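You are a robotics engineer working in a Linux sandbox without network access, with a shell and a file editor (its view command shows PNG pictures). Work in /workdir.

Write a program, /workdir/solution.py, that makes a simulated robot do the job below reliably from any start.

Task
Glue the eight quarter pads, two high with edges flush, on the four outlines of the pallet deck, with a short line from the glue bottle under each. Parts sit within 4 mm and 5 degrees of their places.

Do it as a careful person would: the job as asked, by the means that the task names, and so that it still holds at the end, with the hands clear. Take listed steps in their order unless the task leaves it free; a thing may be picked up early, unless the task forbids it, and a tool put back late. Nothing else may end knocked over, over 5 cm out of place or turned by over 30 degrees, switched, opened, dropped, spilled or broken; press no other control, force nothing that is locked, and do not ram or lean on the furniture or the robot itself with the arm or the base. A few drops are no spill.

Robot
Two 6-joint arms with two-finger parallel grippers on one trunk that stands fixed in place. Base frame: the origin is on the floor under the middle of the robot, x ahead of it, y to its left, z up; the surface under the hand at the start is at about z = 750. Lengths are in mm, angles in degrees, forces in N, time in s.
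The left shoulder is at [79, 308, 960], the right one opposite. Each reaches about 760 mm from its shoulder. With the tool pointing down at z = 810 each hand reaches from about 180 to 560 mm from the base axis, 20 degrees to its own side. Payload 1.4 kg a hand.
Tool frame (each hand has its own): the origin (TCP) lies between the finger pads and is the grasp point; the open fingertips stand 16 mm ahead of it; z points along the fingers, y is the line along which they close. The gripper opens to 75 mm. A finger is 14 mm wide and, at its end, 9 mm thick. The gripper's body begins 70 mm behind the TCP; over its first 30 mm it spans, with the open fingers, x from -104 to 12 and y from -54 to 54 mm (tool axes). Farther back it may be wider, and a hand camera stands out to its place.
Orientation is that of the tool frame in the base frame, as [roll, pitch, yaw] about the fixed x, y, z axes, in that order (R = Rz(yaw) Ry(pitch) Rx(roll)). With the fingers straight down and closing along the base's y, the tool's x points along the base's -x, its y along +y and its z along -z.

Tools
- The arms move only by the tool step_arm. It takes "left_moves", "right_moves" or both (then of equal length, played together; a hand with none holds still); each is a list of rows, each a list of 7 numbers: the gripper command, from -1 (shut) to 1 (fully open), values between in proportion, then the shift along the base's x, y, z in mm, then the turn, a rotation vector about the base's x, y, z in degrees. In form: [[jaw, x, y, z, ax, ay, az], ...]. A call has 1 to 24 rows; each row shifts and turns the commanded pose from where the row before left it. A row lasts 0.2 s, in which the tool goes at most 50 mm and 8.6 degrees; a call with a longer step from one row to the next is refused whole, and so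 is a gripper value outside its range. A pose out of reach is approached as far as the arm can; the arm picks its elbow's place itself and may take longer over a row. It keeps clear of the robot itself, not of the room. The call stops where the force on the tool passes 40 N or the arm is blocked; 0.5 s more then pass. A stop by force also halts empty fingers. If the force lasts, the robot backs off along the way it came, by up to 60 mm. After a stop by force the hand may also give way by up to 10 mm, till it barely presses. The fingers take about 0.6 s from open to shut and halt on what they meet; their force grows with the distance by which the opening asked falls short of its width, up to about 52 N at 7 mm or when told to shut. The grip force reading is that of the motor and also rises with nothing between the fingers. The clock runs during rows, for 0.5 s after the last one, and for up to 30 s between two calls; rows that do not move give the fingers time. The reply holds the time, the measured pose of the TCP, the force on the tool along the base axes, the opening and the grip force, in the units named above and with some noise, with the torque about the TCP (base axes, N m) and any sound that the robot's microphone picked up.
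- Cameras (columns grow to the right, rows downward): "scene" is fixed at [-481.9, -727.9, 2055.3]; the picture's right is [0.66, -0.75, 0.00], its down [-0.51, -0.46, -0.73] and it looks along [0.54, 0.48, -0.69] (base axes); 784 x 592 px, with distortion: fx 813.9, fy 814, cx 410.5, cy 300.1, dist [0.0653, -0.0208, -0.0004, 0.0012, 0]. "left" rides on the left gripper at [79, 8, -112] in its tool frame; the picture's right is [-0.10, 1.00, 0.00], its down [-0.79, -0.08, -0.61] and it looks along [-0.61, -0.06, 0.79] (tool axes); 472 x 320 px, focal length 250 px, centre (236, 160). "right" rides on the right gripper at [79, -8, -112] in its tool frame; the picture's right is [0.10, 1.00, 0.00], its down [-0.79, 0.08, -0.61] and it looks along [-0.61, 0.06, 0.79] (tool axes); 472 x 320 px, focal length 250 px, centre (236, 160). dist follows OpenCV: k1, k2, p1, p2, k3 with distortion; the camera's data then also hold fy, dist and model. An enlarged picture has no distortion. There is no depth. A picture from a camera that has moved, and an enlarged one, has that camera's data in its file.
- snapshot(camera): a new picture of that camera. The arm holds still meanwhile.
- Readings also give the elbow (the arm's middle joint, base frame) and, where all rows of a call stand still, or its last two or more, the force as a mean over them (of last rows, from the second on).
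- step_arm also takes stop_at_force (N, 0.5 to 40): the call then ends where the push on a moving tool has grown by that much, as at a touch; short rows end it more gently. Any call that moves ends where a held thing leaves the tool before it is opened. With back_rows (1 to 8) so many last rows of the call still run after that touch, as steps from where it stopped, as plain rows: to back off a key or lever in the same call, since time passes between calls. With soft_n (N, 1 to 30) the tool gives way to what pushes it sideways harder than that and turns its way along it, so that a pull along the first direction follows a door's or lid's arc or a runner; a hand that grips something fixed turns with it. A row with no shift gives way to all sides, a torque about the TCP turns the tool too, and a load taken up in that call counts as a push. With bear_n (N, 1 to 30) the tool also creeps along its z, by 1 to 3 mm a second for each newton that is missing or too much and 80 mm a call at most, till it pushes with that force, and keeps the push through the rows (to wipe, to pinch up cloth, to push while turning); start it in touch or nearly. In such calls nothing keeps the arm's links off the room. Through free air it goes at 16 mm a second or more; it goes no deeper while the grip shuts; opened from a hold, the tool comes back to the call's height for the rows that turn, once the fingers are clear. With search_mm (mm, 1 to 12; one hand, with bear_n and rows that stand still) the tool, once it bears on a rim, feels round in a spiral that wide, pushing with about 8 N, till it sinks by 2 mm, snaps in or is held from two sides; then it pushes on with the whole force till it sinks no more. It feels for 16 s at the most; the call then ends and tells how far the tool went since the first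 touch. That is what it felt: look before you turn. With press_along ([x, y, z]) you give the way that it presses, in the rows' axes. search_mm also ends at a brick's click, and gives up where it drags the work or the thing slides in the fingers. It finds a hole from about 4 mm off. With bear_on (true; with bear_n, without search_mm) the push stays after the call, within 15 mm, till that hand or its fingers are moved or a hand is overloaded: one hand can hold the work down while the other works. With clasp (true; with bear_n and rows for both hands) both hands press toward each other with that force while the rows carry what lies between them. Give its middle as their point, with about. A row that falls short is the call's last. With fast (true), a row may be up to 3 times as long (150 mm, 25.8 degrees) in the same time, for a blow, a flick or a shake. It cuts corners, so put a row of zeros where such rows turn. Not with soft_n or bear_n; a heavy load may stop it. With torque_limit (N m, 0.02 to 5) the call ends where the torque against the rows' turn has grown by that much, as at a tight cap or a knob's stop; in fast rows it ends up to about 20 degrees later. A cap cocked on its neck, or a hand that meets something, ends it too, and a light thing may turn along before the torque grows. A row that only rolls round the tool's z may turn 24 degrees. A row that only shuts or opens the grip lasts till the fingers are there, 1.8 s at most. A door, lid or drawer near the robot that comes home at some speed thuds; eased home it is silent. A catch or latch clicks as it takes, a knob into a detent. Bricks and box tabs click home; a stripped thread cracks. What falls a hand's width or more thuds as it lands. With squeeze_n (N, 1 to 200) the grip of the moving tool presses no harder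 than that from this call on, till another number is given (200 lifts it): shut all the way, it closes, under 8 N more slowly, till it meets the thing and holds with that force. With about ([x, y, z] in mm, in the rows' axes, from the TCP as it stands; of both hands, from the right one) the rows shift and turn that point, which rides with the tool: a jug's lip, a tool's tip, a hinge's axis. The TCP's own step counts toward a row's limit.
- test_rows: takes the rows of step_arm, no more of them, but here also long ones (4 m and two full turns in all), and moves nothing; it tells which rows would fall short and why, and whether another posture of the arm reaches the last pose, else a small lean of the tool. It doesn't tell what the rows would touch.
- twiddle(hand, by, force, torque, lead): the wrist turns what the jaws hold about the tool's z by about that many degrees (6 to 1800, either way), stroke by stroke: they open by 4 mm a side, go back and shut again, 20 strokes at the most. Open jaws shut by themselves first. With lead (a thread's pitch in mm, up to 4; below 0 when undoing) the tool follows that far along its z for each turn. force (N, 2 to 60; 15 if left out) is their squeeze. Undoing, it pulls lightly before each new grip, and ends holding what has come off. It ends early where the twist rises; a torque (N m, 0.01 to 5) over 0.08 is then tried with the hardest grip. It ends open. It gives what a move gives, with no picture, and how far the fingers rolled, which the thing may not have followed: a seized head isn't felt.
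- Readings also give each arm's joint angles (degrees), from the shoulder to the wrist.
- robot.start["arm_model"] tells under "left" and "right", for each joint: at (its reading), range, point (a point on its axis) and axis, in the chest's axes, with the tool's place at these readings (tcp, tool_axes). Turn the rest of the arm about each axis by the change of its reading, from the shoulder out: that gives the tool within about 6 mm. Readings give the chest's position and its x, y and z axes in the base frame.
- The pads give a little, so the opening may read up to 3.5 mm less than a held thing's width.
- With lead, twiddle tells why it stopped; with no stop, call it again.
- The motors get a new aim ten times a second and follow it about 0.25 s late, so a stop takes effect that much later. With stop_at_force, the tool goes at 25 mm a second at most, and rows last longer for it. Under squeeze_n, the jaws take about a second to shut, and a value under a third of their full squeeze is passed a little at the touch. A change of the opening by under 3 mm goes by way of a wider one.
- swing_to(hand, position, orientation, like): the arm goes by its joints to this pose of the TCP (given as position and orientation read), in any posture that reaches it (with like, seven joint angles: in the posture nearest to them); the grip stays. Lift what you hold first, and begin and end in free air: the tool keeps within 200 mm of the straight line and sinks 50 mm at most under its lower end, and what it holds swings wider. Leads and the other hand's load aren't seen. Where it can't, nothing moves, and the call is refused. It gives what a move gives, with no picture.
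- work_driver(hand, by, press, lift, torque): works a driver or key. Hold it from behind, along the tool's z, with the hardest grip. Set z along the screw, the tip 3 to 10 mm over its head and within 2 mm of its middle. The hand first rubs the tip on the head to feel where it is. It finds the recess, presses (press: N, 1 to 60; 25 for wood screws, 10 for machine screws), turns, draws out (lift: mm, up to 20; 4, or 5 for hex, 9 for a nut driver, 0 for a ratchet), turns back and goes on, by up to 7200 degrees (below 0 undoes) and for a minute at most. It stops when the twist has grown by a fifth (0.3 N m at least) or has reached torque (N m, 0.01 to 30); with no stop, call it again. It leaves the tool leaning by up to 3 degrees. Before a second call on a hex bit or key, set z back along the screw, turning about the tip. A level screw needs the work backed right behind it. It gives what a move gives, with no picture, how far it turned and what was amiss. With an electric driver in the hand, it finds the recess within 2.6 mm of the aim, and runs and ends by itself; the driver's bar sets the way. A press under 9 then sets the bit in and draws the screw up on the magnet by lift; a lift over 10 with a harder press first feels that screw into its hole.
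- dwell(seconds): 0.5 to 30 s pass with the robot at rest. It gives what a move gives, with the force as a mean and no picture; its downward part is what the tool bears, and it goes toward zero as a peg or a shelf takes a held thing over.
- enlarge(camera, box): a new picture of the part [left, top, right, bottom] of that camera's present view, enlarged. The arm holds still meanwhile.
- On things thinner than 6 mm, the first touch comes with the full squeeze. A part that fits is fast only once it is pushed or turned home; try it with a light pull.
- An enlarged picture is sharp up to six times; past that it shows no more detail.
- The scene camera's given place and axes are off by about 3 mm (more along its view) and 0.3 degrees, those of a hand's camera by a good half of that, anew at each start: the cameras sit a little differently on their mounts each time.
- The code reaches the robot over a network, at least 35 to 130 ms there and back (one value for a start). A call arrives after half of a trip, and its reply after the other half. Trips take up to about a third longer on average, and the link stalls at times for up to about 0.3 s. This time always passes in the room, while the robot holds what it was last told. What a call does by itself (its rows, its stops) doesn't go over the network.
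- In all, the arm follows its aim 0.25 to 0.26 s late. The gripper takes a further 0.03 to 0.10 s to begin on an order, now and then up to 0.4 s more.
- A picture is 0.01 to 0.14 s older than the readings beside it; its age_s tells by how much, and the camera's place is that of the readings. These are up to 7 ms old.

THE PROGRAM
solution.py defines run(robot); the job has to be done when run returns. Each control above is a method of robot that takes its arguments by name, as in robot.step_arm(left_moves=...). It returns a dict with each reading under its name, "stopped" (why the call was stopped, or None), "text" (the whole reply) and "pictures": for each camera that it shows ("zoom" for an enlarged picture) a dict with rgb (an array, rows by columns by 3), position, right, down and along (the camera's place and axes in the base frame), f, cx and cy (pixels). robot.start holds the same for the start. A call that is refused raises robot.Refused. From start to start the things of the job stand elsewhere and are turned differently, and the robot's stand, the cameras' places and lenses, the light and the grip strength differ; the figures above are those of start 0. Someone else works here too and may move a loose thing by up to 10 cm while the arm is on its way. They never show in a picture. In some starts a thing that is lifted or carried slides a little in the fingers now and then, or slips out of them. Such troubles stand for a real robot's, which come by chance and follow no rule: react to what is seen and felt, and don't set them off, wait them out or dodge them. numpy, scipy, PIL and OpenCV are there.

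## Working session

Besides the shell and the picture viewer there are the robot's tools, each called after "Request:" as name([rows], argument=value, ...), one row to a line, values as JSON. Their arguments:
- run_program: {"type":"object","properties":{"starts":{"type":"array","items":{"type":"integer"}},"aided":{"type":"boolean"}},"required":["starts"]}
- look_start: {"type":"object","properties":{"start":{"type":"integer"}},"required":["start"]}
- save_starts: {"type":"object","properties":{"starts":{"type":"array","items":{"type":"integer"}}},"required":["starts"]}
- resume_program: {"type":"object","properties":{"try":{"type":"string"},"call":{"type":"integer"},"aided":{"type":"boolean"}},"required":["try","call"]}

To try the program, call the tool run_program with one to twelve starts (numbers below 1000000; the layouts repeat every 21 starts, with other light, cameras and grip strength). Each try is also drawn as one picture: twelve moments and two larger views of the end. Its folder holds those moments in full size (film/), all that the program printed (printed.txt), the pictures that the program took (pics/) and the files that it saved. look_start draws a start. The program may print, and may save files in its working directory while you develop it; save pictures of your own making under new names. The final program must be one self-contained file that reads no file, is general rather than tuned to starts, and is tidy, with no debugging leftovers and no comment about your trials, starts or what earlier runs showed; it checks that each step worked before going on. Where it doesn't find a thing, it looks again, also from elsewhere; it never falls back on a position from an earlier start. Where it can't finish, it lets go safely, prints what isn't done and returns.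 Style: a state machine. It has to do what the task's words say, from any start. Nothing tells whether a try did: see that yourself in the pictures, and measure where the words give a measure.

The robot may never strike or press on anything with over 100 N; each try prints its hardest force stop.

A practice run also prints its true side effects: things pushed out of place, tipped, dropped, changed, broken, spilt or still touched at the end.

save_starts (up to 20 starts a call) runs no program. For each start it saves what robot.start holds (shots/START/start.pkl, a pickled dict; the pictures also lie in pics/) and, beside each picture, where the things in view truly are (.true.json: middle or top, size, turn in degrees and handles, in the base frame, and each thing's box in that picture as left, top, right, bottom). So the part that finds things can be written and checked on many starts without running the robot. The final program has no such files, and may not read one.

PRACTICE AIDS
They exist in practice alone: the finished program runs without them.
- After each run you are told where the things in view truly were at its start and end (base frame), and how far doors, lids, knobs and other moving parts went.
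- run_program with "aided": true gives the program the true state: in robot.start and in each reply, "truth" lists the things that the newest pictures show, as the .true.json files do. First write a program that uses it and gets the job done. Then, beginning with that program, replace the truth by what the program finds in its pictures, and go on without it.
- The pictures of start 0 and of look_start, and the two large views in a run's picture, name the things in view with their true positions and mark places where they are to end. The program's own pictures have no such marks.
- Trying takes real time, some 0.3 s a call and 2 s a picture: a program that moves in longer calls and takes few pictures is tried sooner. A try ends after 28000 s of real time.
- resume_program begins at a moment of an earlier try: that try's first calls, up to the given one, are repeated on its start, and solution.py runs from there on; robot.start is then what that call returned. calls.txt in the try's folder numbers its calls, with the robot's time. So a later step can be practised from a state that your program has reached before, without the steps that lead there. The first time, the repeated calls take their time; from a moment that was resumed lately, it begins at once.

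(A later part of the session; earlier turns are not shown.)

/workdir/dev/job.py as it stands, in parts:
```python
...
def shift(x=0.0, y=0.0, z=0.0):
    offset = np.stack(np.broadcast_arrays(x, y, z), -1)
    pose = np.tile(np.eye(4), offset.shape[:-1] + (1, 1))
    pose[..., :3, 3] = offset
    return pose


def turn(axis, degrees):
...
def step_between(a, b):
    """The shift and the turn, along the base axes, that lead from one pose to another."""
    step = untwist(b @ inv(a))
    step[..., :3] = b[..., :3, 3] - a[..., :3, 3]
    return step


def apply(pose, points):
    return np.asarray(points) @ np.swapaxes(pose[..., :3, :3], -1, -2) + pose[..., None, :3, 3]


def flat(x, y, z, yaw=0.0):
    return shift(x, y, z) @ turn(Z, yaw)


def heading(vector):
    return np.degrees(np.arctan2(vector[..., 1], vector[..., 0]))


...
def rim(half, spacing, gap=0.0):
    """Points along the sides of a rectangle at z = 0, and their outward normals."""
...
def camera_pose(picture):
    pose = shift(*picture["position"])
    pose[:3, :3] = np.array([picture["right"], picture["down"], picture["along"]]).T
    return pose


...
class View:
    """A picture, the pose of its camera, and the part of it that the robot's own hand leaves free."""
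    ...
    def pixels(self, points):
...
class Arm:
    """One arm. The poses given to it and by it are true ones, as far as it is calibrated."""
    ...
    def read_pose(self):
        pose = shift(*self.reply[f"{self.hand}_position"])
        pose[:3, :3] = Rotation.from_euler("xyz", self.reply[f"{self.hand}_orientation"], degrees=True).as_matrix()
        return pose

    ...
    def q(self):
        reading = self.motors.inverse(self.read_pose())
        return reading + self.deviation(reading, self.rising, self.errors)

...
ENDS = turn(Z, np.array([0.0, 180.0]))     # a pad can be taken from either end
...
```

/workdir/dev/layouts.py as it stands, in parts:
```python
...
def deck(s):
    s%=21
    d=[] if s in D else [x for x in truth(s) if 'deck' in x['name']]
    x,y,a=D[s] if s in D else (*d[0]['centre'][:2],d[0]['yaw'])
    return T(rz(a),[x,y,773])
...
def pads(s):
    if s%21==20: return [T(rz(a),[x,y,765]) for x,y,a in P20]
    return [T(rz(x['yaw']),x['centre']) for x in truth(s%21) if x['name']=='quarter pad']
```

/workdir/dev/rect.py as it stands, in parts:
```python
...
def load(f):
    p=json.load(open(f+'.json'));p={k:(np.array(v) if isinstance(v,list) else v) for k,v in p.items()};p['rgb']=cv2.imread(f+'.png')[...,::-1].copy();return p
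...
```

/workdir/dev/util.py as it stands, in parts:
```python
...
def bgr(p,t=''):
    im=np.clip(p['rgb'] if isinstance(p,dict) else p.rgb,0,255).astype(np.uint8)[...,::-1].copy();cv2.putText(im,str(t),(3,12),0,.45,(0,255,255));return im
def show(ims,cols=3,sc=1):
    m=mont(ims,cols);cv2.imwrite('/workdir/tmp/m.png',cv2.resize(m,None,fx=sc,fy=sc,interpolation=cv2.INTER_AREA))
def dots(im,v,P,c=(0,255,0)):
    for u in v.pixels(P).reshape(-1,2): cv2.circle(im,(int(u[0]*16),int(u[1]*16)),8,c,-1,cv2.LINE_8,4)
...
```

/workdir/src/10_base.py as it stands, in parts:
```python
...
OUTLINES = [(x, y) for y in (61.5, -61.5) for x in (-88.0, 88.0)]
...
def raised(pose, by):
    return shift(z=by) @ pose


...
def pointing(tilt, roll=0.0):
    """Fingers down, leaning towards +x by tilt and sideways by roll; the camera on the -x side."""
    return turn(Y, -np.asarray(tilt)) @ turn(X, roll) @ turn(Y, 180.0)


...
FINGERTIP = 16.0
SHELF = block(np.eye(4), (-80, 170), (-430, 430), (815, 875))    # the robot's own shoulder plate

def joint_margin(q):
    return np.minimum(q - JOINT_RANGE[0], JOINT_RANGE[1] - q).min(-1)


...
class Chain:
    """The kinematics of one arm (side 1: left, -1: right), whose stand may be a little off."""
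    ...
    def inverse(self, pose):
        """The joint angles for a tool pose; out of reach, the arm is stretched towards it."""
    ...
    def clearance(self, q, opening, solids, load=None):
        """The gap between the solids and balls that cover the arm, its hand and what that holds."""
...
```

```bash
cd /workdir; cat src/40_plan.py; cat dev/t_plan.py; cat dev/layouts.py | head -40; cat dev/util.py; cat dev/logwrap.py; cat dev/build.sh
```

```text
# ------------------------------------------------------------------------------- the bench, plans

PAD_OPENING = 68.0
PICK_HOVER, LAY_HOVER, BOTTLE_HOVER, GLUE_HOVER = 55.0, 45.0, 75.0, 22.0
BOTTLE_GRIP = 110.0      # the height of the grip above the bottle's tip
LINE = 56.0              # the length of a line of glue

# Ways to hold a pad, as the tool's pose in the pad's frame. The level ones serve to lay it; those
# that lean far or sideways only serve to bring it nearer.
GRIP_TILT, GRIP_BACK, GRIP_ROLL = combinations((0, -10, 10, 20, 28, 35, 42), (0, 12, 24, 34), (0, -15, 15))
GRIPS = shift(-GRIP_BACK, 0.0, 6 + 0.43 * np.abs(GRIP_ROLL)) @ pointing(GRIP_TILT, GRIP_ROLL)
GRIP_COST = 0.3 * np.abs(GRIP_TILT) + 0.012 * GRIP_TILT ** 2 + 0.015 * GRIP_BACK ** 2 + 2.5 * np.abs(GRIP_ROLL)
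LEVEL_GRIPS = np.flatnonzero((GRIP_ROLL == 0) & (GRIP_TILT <= 35) & (GRIP_BACK <= 24))
ENDS = turn(Z, np.array([0.0, 180.0]))     # a pad can be taken from either end

PAD_BALLS = np.array([(x, y, 0, 15) for x in (-38, -13, 13, 38) for y in (-14, 14)], float)
BOTTLE_BALLS = np.array([(0, 0, 9, 9), (0, 0, 24, 16), *[(0, 0, z, 23) for z in (45, 65, 85, 105, 125)]], float)


@dataclass(eq=False)
class Loose:
    """A pad on the bench."""
    pose: np.ndarray
    seen_from: float     # the distance at which its pose was measured
    hits: int = 1
    failures: int = 0


@dataclass(eq=False)
class Spot:
    """An outline and what stands on it; poses are in the deck's frame."""
    place: np.ndarray
    pads: list
    glued_at: float = -np.inf
    strokes: int = 0
    white: float = 0.0   # the area of glue seen on it

    def surface(self, layer=None):
        return raised(self.place, 2 * PAD[Z] * (len(self.pads) if layer is None else layer))


# A pad's move: `grip` is the tool in the pad's frame; it goes to `spot`, or else to `goal` on the bench.
Move = namedtuple("Move", "cost arm pad start grip goal spot")
Pull = namedtuple("Pull", "cost arm pad start end force")
Gluing = namedtuple("Gluing", "cost arm grip take strokes")      # strokes: spot, start, end


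def held(balls, pose, weight, middle):
    return Load(np.c_[apply(pose, balls[:, :3]), balls[:, 3]], weight, apply(pose, [middle])[0])


def grip_efforts(arm, pads, grips, hover, solids):
    """The effort for each pad pose, end and grip, at the pad and above it."""
    tools = pads[..., None, None, :, :] @ ENDS[:, None] @ grips
    return np.maximum(*[arm.effort(raised(tools, height), PAD_OPENING, solids) for height in (0.0, hover)])


class Bench:
    """What is known of the things, and the plans that follow from it."""

    def __init__(self, deck, arms):
        self.deck, self.arms = deck, arms
        self.spots = [Spot(shift(x, y), []) for x, y in OUTLINES]
        self.loose = []
        self.bottle = None

    # -- what stands in the way

    def surroundings(self):
        """The robot's shelf and what lines the work top: racks left, stock right, the card behind."""
        frame = levelled(self.deck, TABLE)
        return [SHELF,
                block(frame, (-1000, -435), (-130, 150), (0, 110)),
                block(frame, (-1000, -450), (105, 200), (0, 138)),
                block(frame, (485, 1200), (-60, 700), (0, 180)),
                block(frame @ shift(y=262.0) @ turn(X, -20.0), (-1000, 50), (0, 200), (0, 290))]

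    def jig(self):
        return Solid(raised(self.deck, -15.0), np.array([160.0, 114.0, 13.0]))

    def stacks(self, layers=None, but=None):
        heights = [(spot, len(spot.pads) if layers is None else layers) for spot in self.spots if spot is not but]
        return [Solid(raised(self.deck @ spot.place, n * PAD[Z]), PAD * [1, 1, n]) for spot, n in heights if n]

    def holder(self, with_bottle=True):
        if self.bottle is None:
            return []
        solids = [column(self.bottle, 30, TABLE, HOLDER_RIM), Solid(levelled(self.bottle, TABLE), np.array([0, 0, 8.0]), 46)]
        return solids + [column(self.bottle, BOTTLE_RADIUS, TABLE, HOLDER_FLOOR + BOTTLE_LENGTH)] * with_bottle

    def solids(self, but=None, layers=None, with_bottle=True):
        return (self.surroundings() + self.holder(with_bottle) + self.stacks(layers, but)
                + [Solid(pad.pose, PAD) for pad in self.loose if pad is not but])

    def airways(self, with_bottle=True):
        """The solids for a journey, which keeps above the loose pads wherever they may lie."""
        floor = block(np.eye(4), (-1000, 1500), (-1500, 1500), (0, TABLE + 2 * PAD[Z] + 5))
        return self.surroundings() + self.holder(with_bottle) + self.stacks() + [floor]

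    # -- where the pads are

    def note(self, view, hidden=()):
        """Bring the loose pads up to date with a picture."""
        hidden = [*hidden, *[corners(solid) for solid in self.stacks() + self.holder()[2:]]]
        fresh = [pose for pose in find_pads(view, self.deck, hidden) if self.on_top(pose, 0.0)]
        mask, cardboard = view.without(hidden), view.cardboard()
        for pad in list(self.loose):
            span = norm(pad.pose[:3, 3] - view.eye) ** 2 / (view.eye[Z] - TABLE)
            match = [k for k, pose in enumerate(fresh) if apart(pose, pad.pose) < 35]
            top = apply(pad.pose, np.c_[combinations((-38, 0, 38), (-16, 16)).T, [PAD[Z]] * 6])
            if match:
                pose = fresh.pop(match[0])
                pad.hits += 1
                if span < pad.seen_from or span < 500:
                    pad.pose, pad.seen_from = pose, span
            elif span < 900 and view.shows(top, mask).all() and view.sample(cardboard, view.pixels(top)).mean() < 0:
                self.loose.remove(pad)
        self.loose += [Loose(pose, norm(pose[:3, 3] - view.eye) ** 2 / (view.eye[Z] - TABLE)) for pose in fresh]

    def on_top(self, poses, margin):
        local = (inv(self.deck) @ poses)[..., :2, 3]
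        low, high = np.array(BENCH).T
        return ((local > low + margin) & (local < high - margin)).all(-1)

    def sure_pads(self):
        return [pad for pad in self.loose if pad.hits > 1 or pad.seen_from < 350]

    def openings(self):
        """The places still to be filled, as spot and layer, the lower layer first."""
        return [(spot, layer) for layer in (0, 1) for spot in self.spots if len(spot.pads) <= layer]

    # -- plans for the pads

    def lay_costs(self, spot, layer):
        """For each arm, end and level grip."""
        pad = raised(self.deck @ spot.surface(layer), PAD[Z])
        solids = self.solids(but=spot, layers=layer + 1)
        return np.array([grip_efforts(arm, pad, GRIPS[LEVEL_GRIPS], LAY_HOVER, solids) for arm in self.arms]) \
            + GRIP_COST[LEVEL_GRIPS]

    def pick_costs(self, pad, layer, grips=LEVEL_GRIPS):
        solids = self.solids(but=pad, layers=layer + 1) + [self.jig()]
        return np.array([grip_efforts(arm, pad.pose, GRIPS[grips], PICK_HOVER, solids) for arm in self.arms]) \
            + 40 * pad.failures

    def matches(self):
        """The best moves that take pads straight to the places still to be filled: one list entry
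        for each opening, None where no pad is handy."""
        openings, pads = self.openings(), self.sure_pads()
        picks = {layer: [self.pick_costs(pad, layer) for pad in pads] for layer in {layer for _, layer in openings}}
        table = []
        for spot, layer in openings:
            lay = self.lay_costs(spot, layer)
            table.append([])
            for pad, pick in zip(pads, picks[layer]):
                total = pick.min(1) + lay.min(1)
                a, g = np.unravel_index(total.argmin(), total.shape)
                goal = raised(spot.surface(layer), PAD[Z]) @ ENDS[lay[a, :, g].argmin()]
                start = pad.pose @ ENDS[pick[a, :, g].argmin()]
                table[-1].append(Move(total[a, g], self.arms[a], pad, start, GRIPS[LEVEL_GRIPS[g]], goal, spot))
        costs = [[min(move.cost, 2e4 / (1 + layer)) for move in row] for row, (_, layer) in zip(table, openings)]
        moves = [None] * len(openings)
        for row, col in zip(*linear_sum_assignment(np.reshape(costs, (len(openings), len(pads))))):
            if np.isfinite(table[row][col].cost):
                moves[row] = table[row][col]
        return moves

    def free_places(self, but=None):
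        """Poses on the bench with room for a pad and for the fingers round it."""
        x, y, yaw = combinations(*[np.arange(low + 25, high, 25.0) for low, high in BENCH], (0, 45, 90, 135))
        places = self.deck @ flat(x, y, TABLE + PAD[Z] - DECK_TOP, yaw)
        edge = apply(places, rim(PAD, 25.0)[0] - [0, 0, 10])
        free = distance(edge, self.solids(but=but) + [self.jig()]).min(1) > 24
        return places[free & (apply(inv(self.deck), edge)[..., Y].min(1) > BENCH[Y][0])]

    def fetch(self, pad, spot, layer):
        """The best move of a pad to a place on the bench from which it can be laid on the spot."""
        places, solids = self.free_places(pad), self.solids(but=pad) + [self.jig()]
        later = self.solids(but=pad, layers=layer + 1) + [self.jig()]
        onward = np.full(len(places), np.inf)
        for arm, lay in zip(self.arms, self.lay_costs(spot, layer).min(1)):
            best = np.argsort(lay)[:3]
            if np.isfinite(lay[best[0]]) and len(places):
                pick = grip_efforts(arm, places, GRIPS[LEVEL_GRIPS[best]], PICK_HOVER, later).min(1)
                onward = np.minimum(onward, (pick + lay[best]).min(1))
        places, onward = places[np.isfinite(onward)], onward[np.isfinite(onward)]
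        moves = []
        for arm in self.arms if len(places) else ():
            pick = grip_efforts(arm, pad.pose, GRIPS, PICK_HOVER, solids) + GRIP_COST + 40 * pad.failures
            for g in np.argsort(pick.min(0))[:5]:
                if np.isfinite(pick[:, g].min()):
                    total = grip_efforts(arm, places, GRIPS[[g]], PICK_HOVER, solids)[..., 0] + pick[:, g].min()
                    total += (onward + 0.02 * apart(places, pad.pose))[:, None]
                    k, end = np.unravel_index(total.argmin(), total.shape)
                    start = pad.pose @ ENDS[pick[:, g].argmin()]
                    moves.append(Move(total[k, end], arm, pad, start, GRIPS[g], places[k] @ ENDS[end], None))
        return cheapest(moves)

    def pull(self, pad):
        """The best way to draw a pad nearer with the shut fingers: behind its far edge, or else on its top."""
        solids = self.solids(but=pad) + [self.jig()]
        pulls = []
        for arm, veer in product(self.arms, (0, -25, 25, -50, 50)):
            outward = heading(pad.pose[:3, 3] - arm.chain.stand[:3, 3])
            back = turn(Z, outward + veer)[:3, 0]
            lengths = np.arange(0, 81, 10.0)
            swept = apply(shift(*(-lengths[:, None] * back).T) @ pad.pose, rim(PAD, 20.0)[0] - [0, 0, 10])
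            gaps = distance(swept, solids).min(1)
            room = lengths[np.logical_and.accumulate(gaps >= min(12, gaps[0] - 1))][-1]
            aside, beyond, lean, tilt, spin = combinations((0, -25, 25), (18, -5, -13, -21, -29), (0, -15, 15),
                                                           (30, 40, 48, 55), (0, -90, 90))
            local = back @ pad.pose[:3, :3]
            depth = np.minimum(PAD[Y] / (abs(local[Y]) + 1e-6), (PAD[X] - aside * np.sign(local[X])) / (abs(local[X]) + 1e-6))
            near = np.minimum(PAD[Y] / (abs(local[Y]) + 1e-6), (PAD[X] + aside * np.sign(local[X])) / (abs(local[X]) + 1e-6))
            hook = beyond > 0
            stroke = np.where(hook, room + 12, np.minimum(room / 0.7, (depth + beyond + near - 15) / 0.45))
            gain = np.where(hook, room, 0.5 * stroke)
            tips = pad.pose[:3, 3] + aside[:, None] * pad.pose[:3, 0] + (depth + beyond)[:, None] * back
            hand = turn(Z, outward + lean) @ turn(Y, -tilt) @ turn(Z, spin) @ turn(Y, 180.0) @ shift(z=-FINGERTIP)
            start = shift(tips[:, X], tips[:, Y], TABLE + 2 * PAD[Z] + np.where(hook, -4.0, 4.0)) @ hand
            end = shift(*(-stroke[:, None] * back).T) @ start
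            cost = np.max([arm.effort(pose, 0.0, solids) for pose in (start, end, raised(start, 30.0))], 0)
            cost += -1.5 * gain * np.cos(np.radians(veer)) + 0.2 * np.abs(aside) + 0.1 * tilt + np.where(gain < 8, np.inf, 0)
            k = cost.argmin()
            pulls.append(Pull(cost[k] + 40 * pad.failures, arm, pad, start[k], end[k], 0.0 if hook[k] else 3.0))
        return cheapest(pulls)

    # -- plans for the glue

    def gluing(self, spots):
        """The best way to take the bottle and draw a line on as many of these spots as one grip allows."""
        headings = turn(Z, np.arange(0, 360, 10.0))
        solids = self.solids(with_bottle=False)
        plans = []
        for arm, tilt in product(self.arms, (30, 40, 50, 60)):
            grip = shift(z=BOTTLE_GRIP) @ pointing(tilt)

            def best_heading(tips):
                tools = tips[:, None] @ headings @ grip
                twisted = np.abs(arm.chain.inverse(tools[0])[:, 4:] - [90, 0]) @ [0.3, 0.1]
                cost = arm.effort(tools, OPEN, solids).max(0) + twisted
                return cost.min(), headings[cost.argmin()]

            tip = shift(*self.bottle[:3, 3])
            cost, facing = best_heading(raised(tip, np.array([0.0, BOTTLE_HOVER])))
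            strokes = []
            for spot in spots:
                lane = (0, 10, -10)[spot.strokes % 3]
                ends = self.deck @ spot.surface() @ shift(np.array([-LINE, LINE]) / 2, lane)
                ends = shift(*ends[np.argsort(-apart(ends, arm.chain.stand)), :3, 3].T)
                effort, way = best_heading(np.concatenate([ends, raised(ends, GLUE_HOVER)]))
                cost += min(effort, 1000)
                if np.isfinite(effort):
                    strokes.append((spot, *(ends @ way)))
            if strokes:
                plans.append(Gluing(cost + 0.5 * abs(tilt - 42), arm, grip, tip @ facing, strokes))
        return cheapest(plans)

    # -- places to look from

    def viewpoints(self, arm, target, spans, tilts=(-15, 0, 15, 30)):
        """Tool poses that put a point in the free part of the picture, their joint angles and effort."""
        bearing, tilt, span = combinations(np.arange(0, 360, 15), tilts, spans)
        poses = flat(*target[:3, 3], bearing) @ pointing(tilt) @ shift(0.42 * span - 79, 0.0, 112 - 0.91 * span)
        cost = arm.effort(raised(poses, -15.0), OPEN, self.airways()) + arm.effort(poses, OPEN, self.airways())
        keep = cost < 40
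        return poses[keep], arm.chain.inverse(poses[keep]), (cost + 0.1 * span + 0.3 * np.abs(tilt))[keep]


def cheapest(plans):
    return min((plan for plan in plans if plan and np.isfinite(plan.cost)), key=lambda plan: plan.cost, default=None)

from util import *
class RB: start=pickle.load(open('../shots/0/start.pkl','rb'))
def gname(g):
    k=np.abs(GRIPS-g).sum((1,2)).argmin();return f'{GRIP_TILT[k]:.0f}/{GRIP_BACK[k]:.0f}'+(f'/r{GRIP_ROLL[k]:.0f}' if GRIP_ROLL[k] else '')
for s in map(int,sys.argv[1:]) if sys.argv[1:] else range(21):
    D=layouts.deck(s);arms=[a for a in (Arm(RB,'left'),Arm(RB,'right')) if apart(a.chain.stand,D)<670]
    b=Bench(D,arms);b.bottle=D@shift(90,180,-5);b.loose=[Loose(p,100,3) for p in layouts.pads(s)];o=[];t0=time.process_time()
    for it in range(16):
        t=time.process_time();m=b.matches();tm=time.process_time()-t
        if all(m): break
        idle=[p for p in b.loose if all(not x or x.pad is not p for x in m)];op=[x for x,y in zip(b.openings(),m) if not y]
        f=cheapest([b.fetch(p,*op[0]) for p in idle])
        if f:
            o.append(f'F{f.arm.hand[0]}{f.pad.pose[:2,3].round().astype(int)}{gname(f.grip)}>{f.goal[:2,3].round().astype(int)}');f.pad.pose=f.goal;continue
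        f=cheapest([b.pull(p) for p in idle])
        if not f: o.append('STUCK'+str([p.pose[:2,3].round() for p in idle]));break
        d=f.end[:3,3]-f.start[:3,3];L=norm(d);g=L*.5 if f.force else L-12
        o.append(f'{"P" if f.force else "H"}{f.arm.hand[0]}{f.pad.pose[:2,3].round().astype(int)}{g:.0f}t{np.degrees(np.arccos(-f.start[2,2])):.0f}');f.pad.pose=shift(*d/L*g)@f.pad.pose
    g=b.gluing(b.spots)
    for sp in b.spots: sp.pads=[0]
    g2=b.gluing(b.spots)
    print(s,' '.join(o),'|',' '.join(f'{x.arm.hand[0]}{gname(x.grip)}:{x.cost:.0f}' if x else '-' for x in m),'|',[x and (x.arm.hand[0],len(x.strokes),round(float(np.degrees(np.arccos(-x.grip[2,2])))),int(x.cost)) for x in (g,g2)],f'{tm:.1f} {time.process_time()-t0:.0f}s')
from lib0 import *
D={8:(465,20,-90),10:(465,70,-90),11:(415,70,-90),12:(465,70,-90),20:(415,170,-90)}
def deck(s):
    s%=21
    d=[] if s in D else [x for x in truth(s) if 'deck' in x['name']]
    x,y,a=D[s] if s in D else (*d[0]['centre'][:2],d[0]['yaw'])
    return T(rz(a),[x,y,773])
P20=[(339,-94,-92),(312,532,152),(420,-105,-95),(332,405,-90),(514,-92,-105),(594,214,90),(713,-81,-136),(495,466,169)]
def pads(s):
    if s%21==20: return [T(rz(a),[x,y,765]) for x,y,a in P20]
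    return [T(rz(x['yaw']),x['centre']) for x in truth(s%21) if x['name']=='quarter pad']
import pickle,time,sys,glob,numpy as np,cv2,layouts
sys.path.insert(0,'/workdir/tmp');from mont import mont
import job
from job import *
np.set_printoptions(precision=2,suppress=True,linewidth=170)
def log(run): return pickle.load(open(glob.glob(f'/workdir/runs/{run}*/log.pkl')[0],'rb'))
def snaps(L): return [(i,k['camera'],r['pictures'][k['camera']]) for i,(n,k,r) in enumerate(L) if n=='snapshot']
def bgr(p,t=''):
    im=np.clip(p['rgb'] if isinstance(p,dict) else p.rgb,0,255).astype(np.uint8)[...,::-1].copy();cv2.putText(im,str(t),(3,12),0,.45,(0,255,255));return im
def show(ims,cols=3,sc=1):
    m=mont(ims,cols);cv2.imwrite('/workdir/tmp/m.png',cv2.resize(m,None,fx=sc,fy=sc,interpolation=cv2.INTER_AREA))
def dots(im,v,P,c=(0,255,0)):
    for u in v.pixels(P).reshape(-1,2): cv2.circle(im,(int(u[0]*16),int(u[1]*16)),8,c,-1,cv2.LINE_8,4)
class Fake:
    def __init__(s,L): s.start=L[0][2];s.L=L
    def snapshot(s,camera): return s.L[s.i][2]
def view_at(arm,L,i):
    arm.robot.i=i;arm.reply=[x[2] for x in L[:i] if 'time_s' in x[2]][-1];return arm.look()


import pickle as _pickle
np.set_printoptions(precision=2, suppress=True, linewidth=170)
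class Logged:
    def __init__(s, robot):
        s.rb = robot; s.start = robot.start; s.Refused = robot.Refused; s.log = [('start', {}, robot.start)]
    def __getattr__(s, name):
        def call(**k):
            try: r = getattr(s.rb, name)(**k)
            except s.rb.Refused as e:
                s.log.append((name, k, {'refused': str(e)})); raise
            s.log.append((name, k, r)); return r
        return call
    def save(s): _pickle.dump(s.log, open('log.pkl', 'wb'))
#!/bin/bash
# build.sh: job.py from the parts; build.sh X.py: solution.py = job + dev wrapper X; build.sh final: pure
cd /workdir; cat src/[0-9]*.py > dev/job.py
if [ "$1" = final ]; then cp dev/job.py solution.py
elif [ -n "$1" ]; then cat dev/job.py dev/logwrap.py dev/$1 > solution.py; fi
```

View /workdir/start0/pics/000_scene.png

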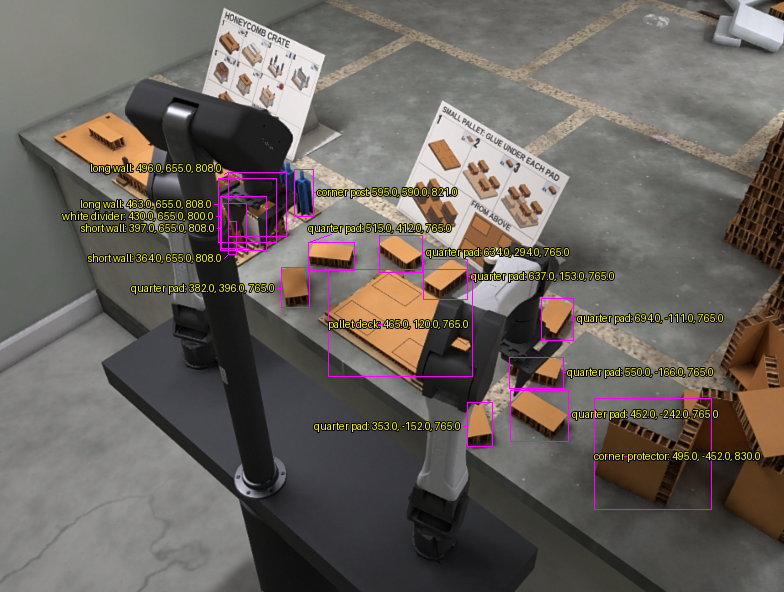

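```bash
cd /workdir; cat dev/x_collect.py; ls shots shots/4 shots/4/pics; cd dev; ./build.sh; python - <<'E'
from util import *
for s in range(21):
    D=layouts.deck(s)
    print(s,D[:2,3],heading(D[:3,0]).round(),' '.join(f'({p[0,3]:.0f},{p[1,3]:.0f},{heading(p[:3,0]):.0f})' for p in layouts.pads(s)))
E
```

```text
def bench_solids(deck):
    f=levelled(deck,0)
    return [SHELF, block(f,(-1500,1500),(-170,1000),(600,TABLE)), block(f,(-160,160),(-114,114),(TABLE,DECK_TOP)),
        block(f,(-1000,-432),(-130,150),(TABLE,860)), block(f,(-1000,-450),(105,200),(TABLE,890)),
        block(f,(485,1200),(-60,700),(TABLE,930)),
        block(f@shift(0,255,TABLE)@turn(X,-20),(-1000,70),(0,200),(0,290)),
        column(f@shift(90,180),30,TABLE,910)]
def viewpoints(arm,target,ranges,solids,tilts=(-15,0,15,30)):
    az,tilt,far=combinations(np.arange(0,360,15),tilts,ranges)
    poses=flat(*target,az)@pointing(tilt)@shift(far*0.4-79,0,112-far*0.92)
    q,room=arm.room(poses,OPEN,solids)
    ok=(room>25)&(joint_margin(q)>6)&(q[:,2]>FOREARM_BEND+25)
    return poses[ok],q[ok]
def run(robot):
    rb=Logged(robot)
    try: go(rb)
    finally: rb.save()
def go(rb):
    import time
    L,R=arms=[Arm(rb,h) for h in('left','right')]
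    safe=[SHELF,block(np.eye(4),(-900,1500),(-1500,1500),(600,930))]
    def park(a): a.travel(a.base@turn(Z,a.side*60)@shift(260,0,1030)@pointing(15),safe)
    park(R)
    L.travel(L.base@turn(Z,-15)@shift(290,0,1090)@pointing(8),safe)
    v=L.look();deck=None
    for g in deck_candidates(v):
        f=fit_deck(v,g)
        print('cand',untwist(g),f and (f.found,f.shown))
        if f: break
    sight=[(L,v.reading,inv(v.camera)@f.pose,inv(f.information))]
    deck=calibrate(arms,sight,levelled(f.pose,DECK_TOP));print(untwist(deck))
    use=[a for a in arms if apart(a.base,deck)<670]
    for a in use:
        sol=bench_solids(deck)
        P,Q=viewpoints(a,deck[:3,3],(270,340,420),sol);seen=[a.q];print(a.hand,len(P))
        for k in range(9):
            d=np.min([norm((Q-q)*[1,1,1,1,1,.5],axis=1) for q in seen],0);i=d.argmax();seen.append(Q[i])
            t=time.time();a.travel(P[i],sol);e=step_between(a.pose,P[i]);v=a.look()
            f=fit_deck(v,deck)
            if not f:
                for g in deck_candidates(v)[:1]: f=fit_deck(v,g)
            print(a.reply['time_s'],Q[i].round(),'err',e,f and (f.found,f.shown,untwist(inv(deck)@f.pose)))
            if f and apart(f.pose,deck)<60:
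                sight.append((a,v.reading,inv(v.camera)@f.pose,inv(f.information)));deck=calibrate(arms,sight,deck)
        print(a.errors,untwist(deck))
        for x,y in product((-290,0,290),(-30,200)):
            t=deck@shift(x,y,7)
            if min(use,key=lambda b:apart(b.base,t)) is not a: continue
            P,Q=viewpoints(a,t[:3,3],(340,400,480),sol,(0,15,30))
            i=(norm(P[:,:3,3]-t[:3,3],axis=1)+abs(Q[:,5])+2*(180+P[:,2,2]*180)).argmin()
            a.travel(P[i],sol);a.look()
        if a is not use[-1]: park(a)
    rb.snapshot(camera='scene')
shots:
0
1
10
11
12
13
14
15
16
17
18
19
2
3
4
5
6
7
8
9

shots/4:
pics
start.pkl

shots/4/pics:
000_left.json
000_left.png
000_left.true.json
000_right.json
000_right.png
000_right.true.json
000_scene.json
000_scene.png
000_scene.true.json
0 [465. 120.] -90.0 (353,-152,53) (382,396,-126) (452,-242,92) (637,153,180) (550,-166,-70) (515,412,123) (694,-111,11) (634,294,85)
1 [415. 120.] -90.0 (310,-164,-19) (299,409,-85) (423,-177,-88) (377,374,-86) (534,-126,-118) (619,269,-87) (637,-94,86) (497,416,115)
2 [415. 170.] -90.0 (310,-187,136) (307,505,40) (423,-108,-85) (425,451,-105) (502,-101,-88) (607,195,-67) (614,-50,-172) (601,424,33)
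3 [465. 120.] -90.0 (351,-212,-87) (382,452,118) (442,-180,107) (662,191,65) (541,-122,-88) (507,480,81) (704,-144,78) (667,486,31)
4 [315. 414.] -45.0 (646,306,137) (23,619,-43) (547,155,-82) (88,496,-90) (434,128,-52) (215,758,5) (640,438,-29) (478,603,97)
5 [415. 220.] -90.0 (326,-95,-95) (301,478,-55) (405,-49,-92) (405,458,-96) (500,-33,-114) (492,491,-79) (687,4,171) (616,464,-96)
6 [415. 170.] -90.0 (283,-62,-94) (312,444,-119) (438,-122,-61) (414,444,-90) (649,-170,66) (498,528,-80) (686,-8,-103) (599,462,-89)
7 [315. 343.] -45.0 (422,112,148) (48,481,149) (593,127,-141) (104,554,-39) (553,241,-36) (260,598,7) (560,526,-37) (385,554,-138)
8 [465.  20.] -90.0 (360,-286,21) (357,260,56) (465,-266,-85) (493,265,-118) (561,-244,-70) (620,282,-137) (676,-210,131) (651,114,-14)
9 [279. 378.] -45.0 (374,134,170) (39,506,-167) (493,167,-32) (93,613,-58) (528,245,-45) (316,593,-61) (564,532,23) (156,717,-41)
10 [465.  70.] -90.0 (394,-283,-179) (382,416,89) (482,-171,-178) (475,370,-101) (552,-271,1) (656,320,-102) (648,-140,175) (673,116,-145)
11 [415.  70.] -90.0 (319,-272,-99) (329,371,99) (422,-178,-89) (420,310,-84) (524,-165,-93) (603,236,-66) (687,-168,-95) (572,372,-59)
12 [465.  70.] -90.0 (402,-309,160) (433,403,-75) (389,-188,88) (548,300,-40) (577,-231,-134) (668,345,107) (759,-145,-148) (666,95,-73)
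13 [415. 120.] -90.0 (389,-256,164) (323,408,98) (364,-111,63) (411,394,-92) (604,-227,29) (493,389,-84) (609,-66,-87) (508,489,1)
14 [415.  70.] -90.0 (323,-153,-108) (331,416,67) (448,-265,111) (352,291,-39) (643,-300,150) (457,436,-138) (606,-184,36) (637,361,-53)
15 [415. 220.] -90.0 (315,-100,-73) (332,525,-94) (404,-106,-83) (602,599,-87) (489,-144,-95) (495,486,-9) (650,-89,124) (644,388,-116)
16 [465.  20.] -90.0 (353,-215,-91) (366,278,-2) (421,-339,91) (461,376,-88) (498,-217,81) (587,333,114) (643,-226,-108) (629,195,-84)
17 [415. 170.] -90.0 (481,-167,11) (351,396,174) (729,87,25) (362,524,-128) (342,-93,26) (587,322,-74) (595,-189,88) (530,495,-170)
18 [415. 120.] -90.0 (312,-137,-106) (321,442,-88) (426,-181,-88) (410,347,-80) (504,-161,-85) (654,143,121) (724,-8,-96) (524,458,9)
19 [415. 120.] -90.0 (321,-128,124) (327,440,-78) (455,-162,26) (417,443,-91) (656,-252,-126) (555,392,-76) (631,-102,-126) (603,243,-97)
20 [415. 170.] -90.0 (339,-94,-92) (312,532,152) (420,-105,-95) (332,405,-90) (514,-92,-105) (594,214,90) (713,-81,-136) (495,466,169)
```

```bash
cd /workdir/dev; python - <<'E'
from util import *
ims=[]
for s in (0,4,9,13):
    st=pickle.load(open(f'../shots/{s}/start.pkl','rb'));p=st['pictures']['scene'];v=View(p,camera_pose(p));print(v.eye)
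    im=bgr(p,s);im=(255*(im/255.)**.6).astype(np.uint8)
    for z,c in((875,(0,255,0)),(815,(0,0,255))):
        P=apply(shift(45,0,z),rim((125,430),10)[0]);dots(im,v,P,c)
    for sd in(1,-1): dots(im,v,np.array([(60,300*sd,z) for z in range(860,961,10)],float),(255,255,0))
    ims.append(im)
show(ims,2,1)
E
```

```text
[-481.9 -727.9 2055.3]
[ 475.  -256.5 1554.4]
[ 522.7  -81.2 1685.8]
[ -640.5 -1297.5  2270. ]
```

View /workdir/tmp/m.png

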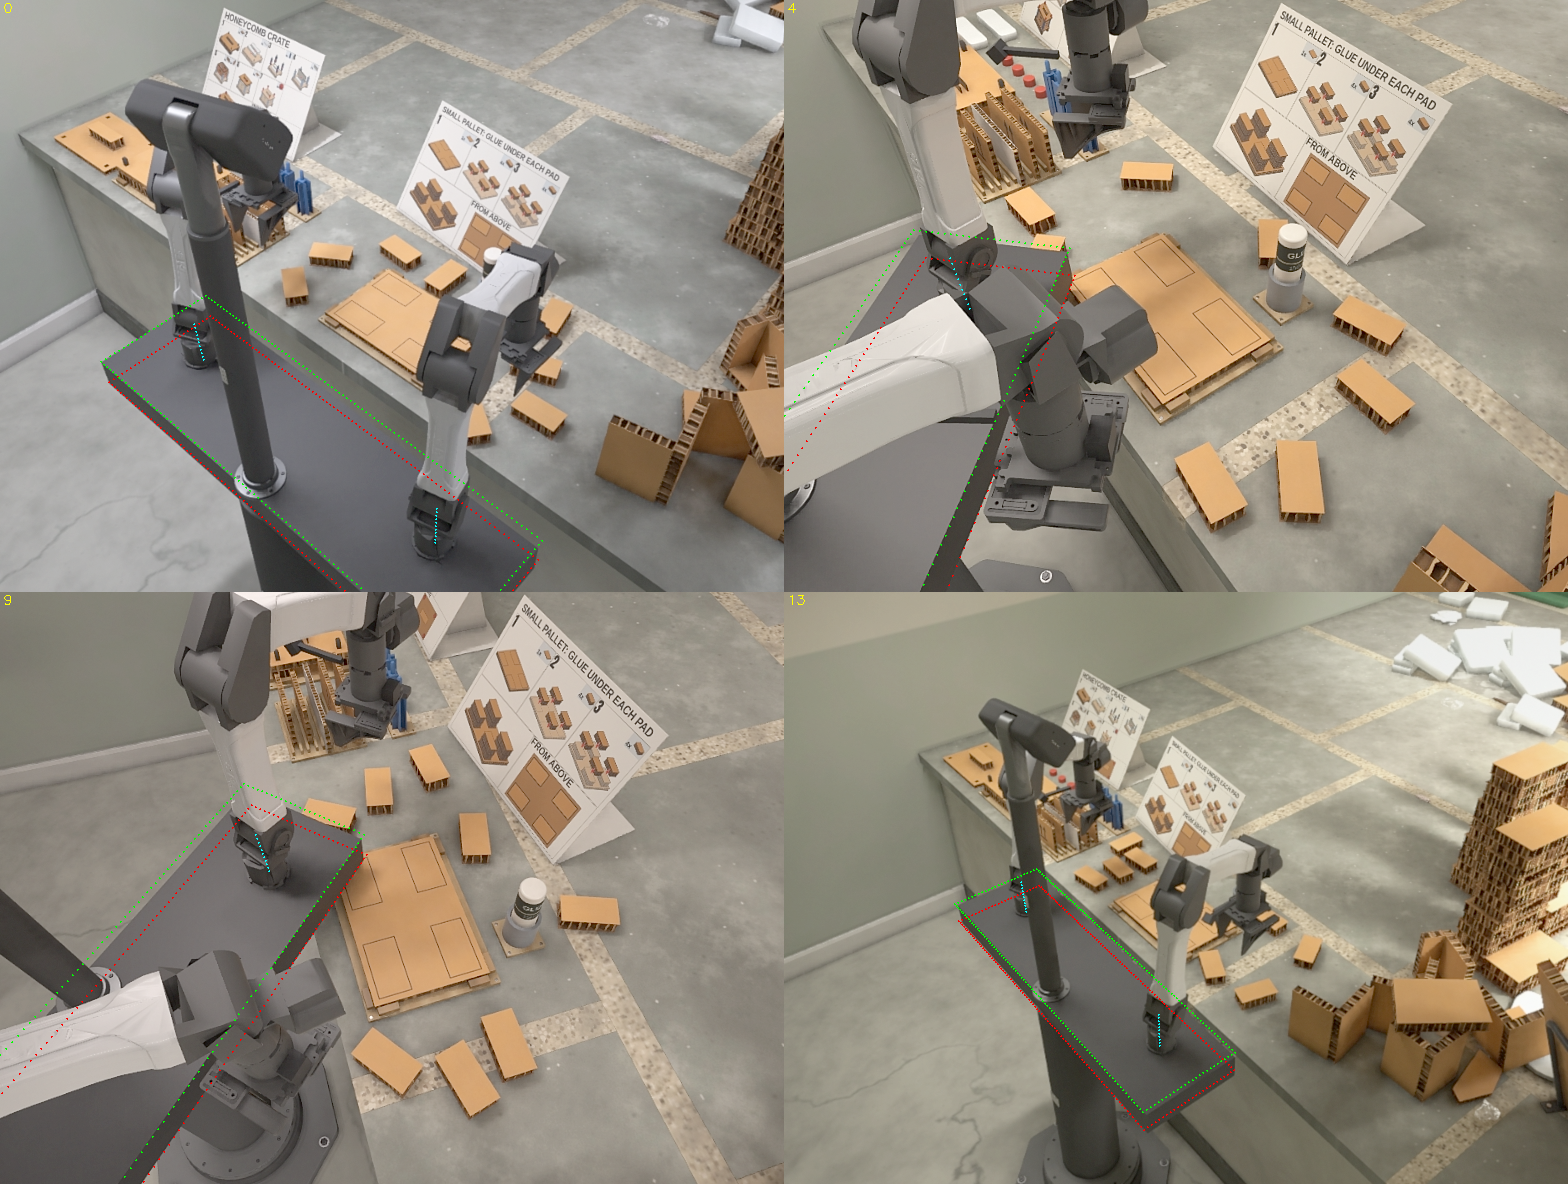

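```bash
cd /workdir/dev; python - <<'E'
from util import *
ims=[];V={}
for s,cs in ((0,[(103,360),(537,550)]),(4,[(284,260),(138,236)]),(9,[(360,255),(236,210)]),(13,[(174,316),(451,470),(364,528)])):
    st=pickle.load(open(f'../shots/{s}/start.pkl','rb'));p=st['pictures']['scene']
    im=bgr(p);im=(255*(im/255.)**.5).astype(np.uint8)
    for x,y in cs:
        c=cv2.resize(im[y-35:y+35,x-35:x+35],None,fx=4,fy=4,interpolation=cv2.INTER_CUBIC);cv2.putText(c,f'{s} {x-35},{y-35}',(3,12),0,.45,(0,255,255));ims.append(c)
show(ims,5,1)
E
```

```text
(no output)
```

View /workdir/tmp/m.png

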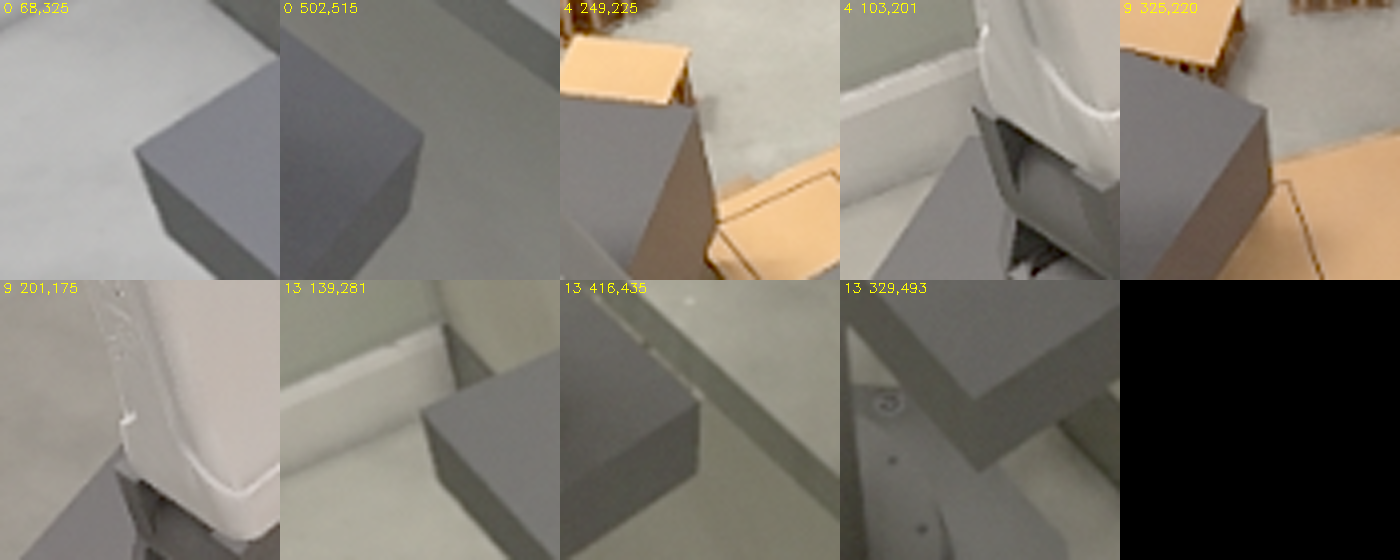

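```bash
cd /workdir/dev; python - <<'E'
from util import *
V={}
for s in (0,4,9,13):
    p=pickle.load(open(f'../shots/{s}/start.pkl','rb'))['pictures']['scene'];V[s]=View(p,camera_pose(p))
def px(o,x,y): return (o[0]+(x%280)/4-.5,o[1]+(y%280)/4-.5)
# (start, front?, side, top?, pixel)
O=[(0,0,1,1,px((68,325),135,152)),(0,0,1,0,px((68,325),163,232)),(0,1,-1,1,px((502,515),425,135)),(0,1,-1,0,px((502,515),410,210)),
(4,1,1,1,px((249,225),693,108)),(4,0,1,1,px((103,201),972,137)),(9,1,1,1,px((325,220),1267,108)),(9,1,1,0,px((325,220),1273,195)),
(13,0,1,1,px((139,281),421,412)),(13,0,1,0,px((139,281),438,478)),(13,1,-1,1,px((416,435),700,403)),(13,1,-1,0,px((416,435),698,472)),(13,0,-1,1,px((329,493),975,398)),(13,0,-1,0,px((329,493),980,472))]
def r(x): return np.ravel([V[s].pixels(np.array([[x[f],sd*x[2],x[3+t]]]))[0]-u for s,f,sd,t,u in O])
o=least_squares(r,[-80,160,430,810,860]);print(o.x,o.fun)
E
```

```text
[-74.95 163.55 431.66 802.44 863.49] [ 2.9   1.1   3.78  1.58  1.77 -0.87  1.61 -0.32  0.63  0.42 -0.28  0.09  0.23 -2.35  1.08 -3.85 -1.03  0.35 -1.24  0.99 -1.74  0.13 -2.01  0.76 -1.15  0.45 -1.34 -0.11]
```

```bash
cd /workdir; sed -i 's/SHELF = block(np.eye(4), (-80, 170), (-430, 430), (815, 875))/SHELF = block(np.eye(4), (-78, 163), (-431, 431), (802, 864))/' src/10_base.py; cd dev; ./build.sh; python - <<'E'
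from util import *
c=Chain(1)
for s in (4,7,9):
    D=layouts.deck(s)
    for sp in OUTLINES[2:3]:
      for layer in (0,1):
        pad=D@shift(*sp,15+30*layer);print(s,layer,pad[:3,3])
        for e in (0,1):
            for tilt in (-30,-20,-10,0,10,20,30):
                o=[]
                for back in (-24,0,24):
                    t=pad@ENDS[e]@shift(-back,0,6)@pointing(tilt);T=raised(t,np.array([0,45.]));q=c.inverse(T)
                    o.append(f'm{joint_margin(q).min():4.0f} c{c.clearance(q,68,[SHELF]).min():4.0f}')
                if layer==0: print('  ',e,tilt,o,q[0].round())
E
```

```text
4 0 [209.29 432.74 788.  ]
   0 -30 ['m  38 c  21', 'm  38 c   4', 'm  34 c  -7'] [-16.  22. 141.  32. 116. -58.]
   0 -20 ['m  37 c  23', 'm  33 c   6', 'm  30 c  -7'] [-22.  14. 145.  29. 108. -65.]
   0 -10 ['m  32 c  19', 'm  29 c   2', 'm  27 c -12'] [-28.   8. 148.  28. 100. -73.]
   0 0 ['m  29 c  10', 'm  27 c  -2', 'm  26 c -13'] [-36.   3. 149.  28.  90. -81.]
   0 10 ['m  27 c   2', 'm  26 c  -7', 'm  26 c  -8'] [-44.   2. 149.  29.  80. -89.]
   0 20 ['m  25 c  -6', 'm  26 c -12', 'm  20 c  -7'] [-53.   3. 148.  32.  70. -98.]
   0 30 ['m  25 c -13', 'm  17 c -15', 'm  10 c  -7'] [ -61.    7.  145.   37.   61. -108.]
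   1 -30 ['m  38 c -11', 'm  34 c -16', 'm  30 c -18'] [-68.  20. 145.  28.  63.  64.]
   1 -20 ['m  33 c -14', 'm  30 c -11', 'm  27 c -20'] [-62.  12. 148.  26.  71.  72.]
   1 -10 ['m  30 c  -8', 'm  27 c -10', 'm  26 c -13'] [-55.   6. 149.  26.  80.  79.]
   1 0 ['m  27 c  -8', 'm  26 c -10', 'm  25 c -15'] [-47.   3. 150.  28.  90.  88.]
   1 10 ['m  26 c  -6', 'm  26 c  -8', 'm  22 c -10'] [-39.   2. 149.  30. 100.  96.]
   1 20 ['m  26 c  -5', 'm  20 c  -9', 'm  13 c  -3'] [-31.   4. 146.  35. 109. 105.]
   1 30 ['m  17 c  -6', 'm  10 c  -4', 'm   3 c   6'] [-23.   9. 143.  40. 118. 115.]
4 1 [209.29 432.74 818.  ]
7 0 [209.29 361.74 788.  ]
   0 -30 ['m  32 c  21', 'm  35 c   4', 'm  34 c -13'] [  2.  23. 141.  39. 110. -39.]
   0 -20 ['m  37 c  23', 'm  32 c   6', 'm  28 c -11'] [ -3.  13. 147.  34. 105. -46.]
   0 -10 ['m  31 c  19', 'm  27 c   2', 'm  23 c -12'] [ -9.   4. 152.  30.  98. -53.]
   0 0 ['m  25 c  10', 'm  22 c  -2', 'm  19 c -18'] [-16.  -4. 156.  28.  90. -61.]
   0 10 ['m  20 c   2', 'm  18 c  -7', 'm  16 c -24'] [-26.  -9. 159.  27.  81. -70.]
   0 20 ['m  16 c -16', 'm  15 c -12', 'm  15 c -29'] [-36. -11. 160.  28.  70. -81.]
   0 30 ['m  13 c -22', 'm  14 c -17', 'm  15 c -28'] [-48.  -8. 160.  30.  60. -93.]
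   1 -30 ['m  20 c -38', 'm  17 c -46', 'm  14 c -46'] [-58.   9. 161.  17.  61.  75.]
   1 -20 ['m  17 c -30', 'm  15 c -39', 'm  13 c -39'] [-50.  -0. 162.  20.  70.  85.]
   1 -10 ['m  15 c -29', 'm  14 c -29', 'm  13 c -21'] [-40.  -6. 162.  23.  80.  95.]
   1 0 ['m  15 c -26', 'm  15 c -26', 'm  12 c -16'] [-29.  -7. 159.  28.  90. 106.]
   1 10 ['m  16 c -21', 'm  10 c -16', 'm   2 c -10'] [-19.  -5. 155.  34.  99. 116.]
   1 20 ['m   7 c -21', 'm  -1 c  -9', 'm  -8 c  -3'] [-11.   1. 150.  40. 106. 126.]
   1 30 ['m  -5 c -17', 'm -12 c  -4', 'm -17 c   6'] [ -4.   9. 144.  48. 112. 135.]
7 1 [209.29 361.74 818.  ]
9 0 [173.29 396.74 788.  ]
   0 -30 ['m  33 c -15', 'm  29 c -28', 'm  24 c -31'] [ -9.  17. 151.  31. 114. -50.]
   0 -20 ['m  27 c -13', 'm  24 c -26', 'm  20 c -31'] [-15.   7. 155.  28. 107. -58.]
   0 -10 ['m  23 c -14', 'm  19 c -25', 'm  17 c -29'] [-23.  -2. 158.  28.  99. -68.]
   0 0 ['m  19 c -20', 'm  17 c -27', 'm  15 c -27'] [-33.  -8. 160.  28.  90. -78.]
   0 10 ['m  16 c -26', 'm  15 c -28', 'm  15 c -28'] [-44. -11. 160.  31.  80. -89.]
   0 20 ['m  15 c -31', 'm  15 c -32', 'm  17 c -32'] [ -56.   -8.  158.   34.   70. -101.]
   0 30 ['m  15 c -28', 'm  13 c -28', 'm   4 c -30'] [ -66.   -2.  155.   39.   62. -114.]
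   1 -30 ['m  29 c -32', 'm  24 c -32', 'm  21 c -37'] [-75.  14. 154.  27.  64.  56.]
   1 -20 ['m  24 c -31', 'm  20 c -30', 'm  17 c -30'] [-68.   4. 158.  26.  72.  66.]
   1 -10 ['m  20 c -29', 'm  17 c -29', 'm  15 c -29'] [-59.  -4. 160.  26.  80.  76.]
   1 0 ['m  17 c -27', 'm  15 c -26', 'm  15 c -25'] [-48.  -9. 160.  29.  90.  87.]
   1 10 ['m  15 c -28', 'm  15 c -24', 'm  16 c -21'] [-37. -10. 159.  32. 100.  98.]
   1 20 ['m  15 c -29', 'm  17 c -26', 'm   8 c -23'] [-26.  -6. 156.  36. 109. 110.]
   1 30 ['m  14 c -30', 'm   4 c -29', 'm  -4 c -19'] [-16.   1. 152.  42. 116. 122.]
9 1 [173.29 396.74 818.  ]
```

```bash
cd /workdir; cat > dev/x_probe.py <<'E'
def run(robot):
    a=Arm(robot,'left');p0=a.read_pose()
    D=flat(279,378,773,-45)
    def test(name,t):
        st=step_between(p0,raised(t,0));up=step_between(p0,raised(t,180))
        r=robot.test_rows(left_moves=[[1,*up.tolist()],[1,0,0,-180,0,0,0]])
        q=a.chain.inverse(t)
        print(name,'model',round(float(a.chain.clearance(q[None],75,[SHELF])[0])),'|',r['text'][:260].replace('\n',' '))
    for x in (230,200,185,170,150,120):
        test(f'x{x} body out',shift(x,380,800)@turn(Z,180)@turn(Z,0)@pointing(0)@turn(Z,0) if 0 else shift(x,380,800)@pointing(0))
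    pad=D@shift(-88,-61.5,15)
    for tilt,back in ((0,0),(0,-24),(-20,-24),(-30,-34)):
        test(f't{tilt} b{back}',pad@shift(-back,0,6)@pointing(tilt))
E
dev/build.sh x_probe.py
```

```text
(no output)
```

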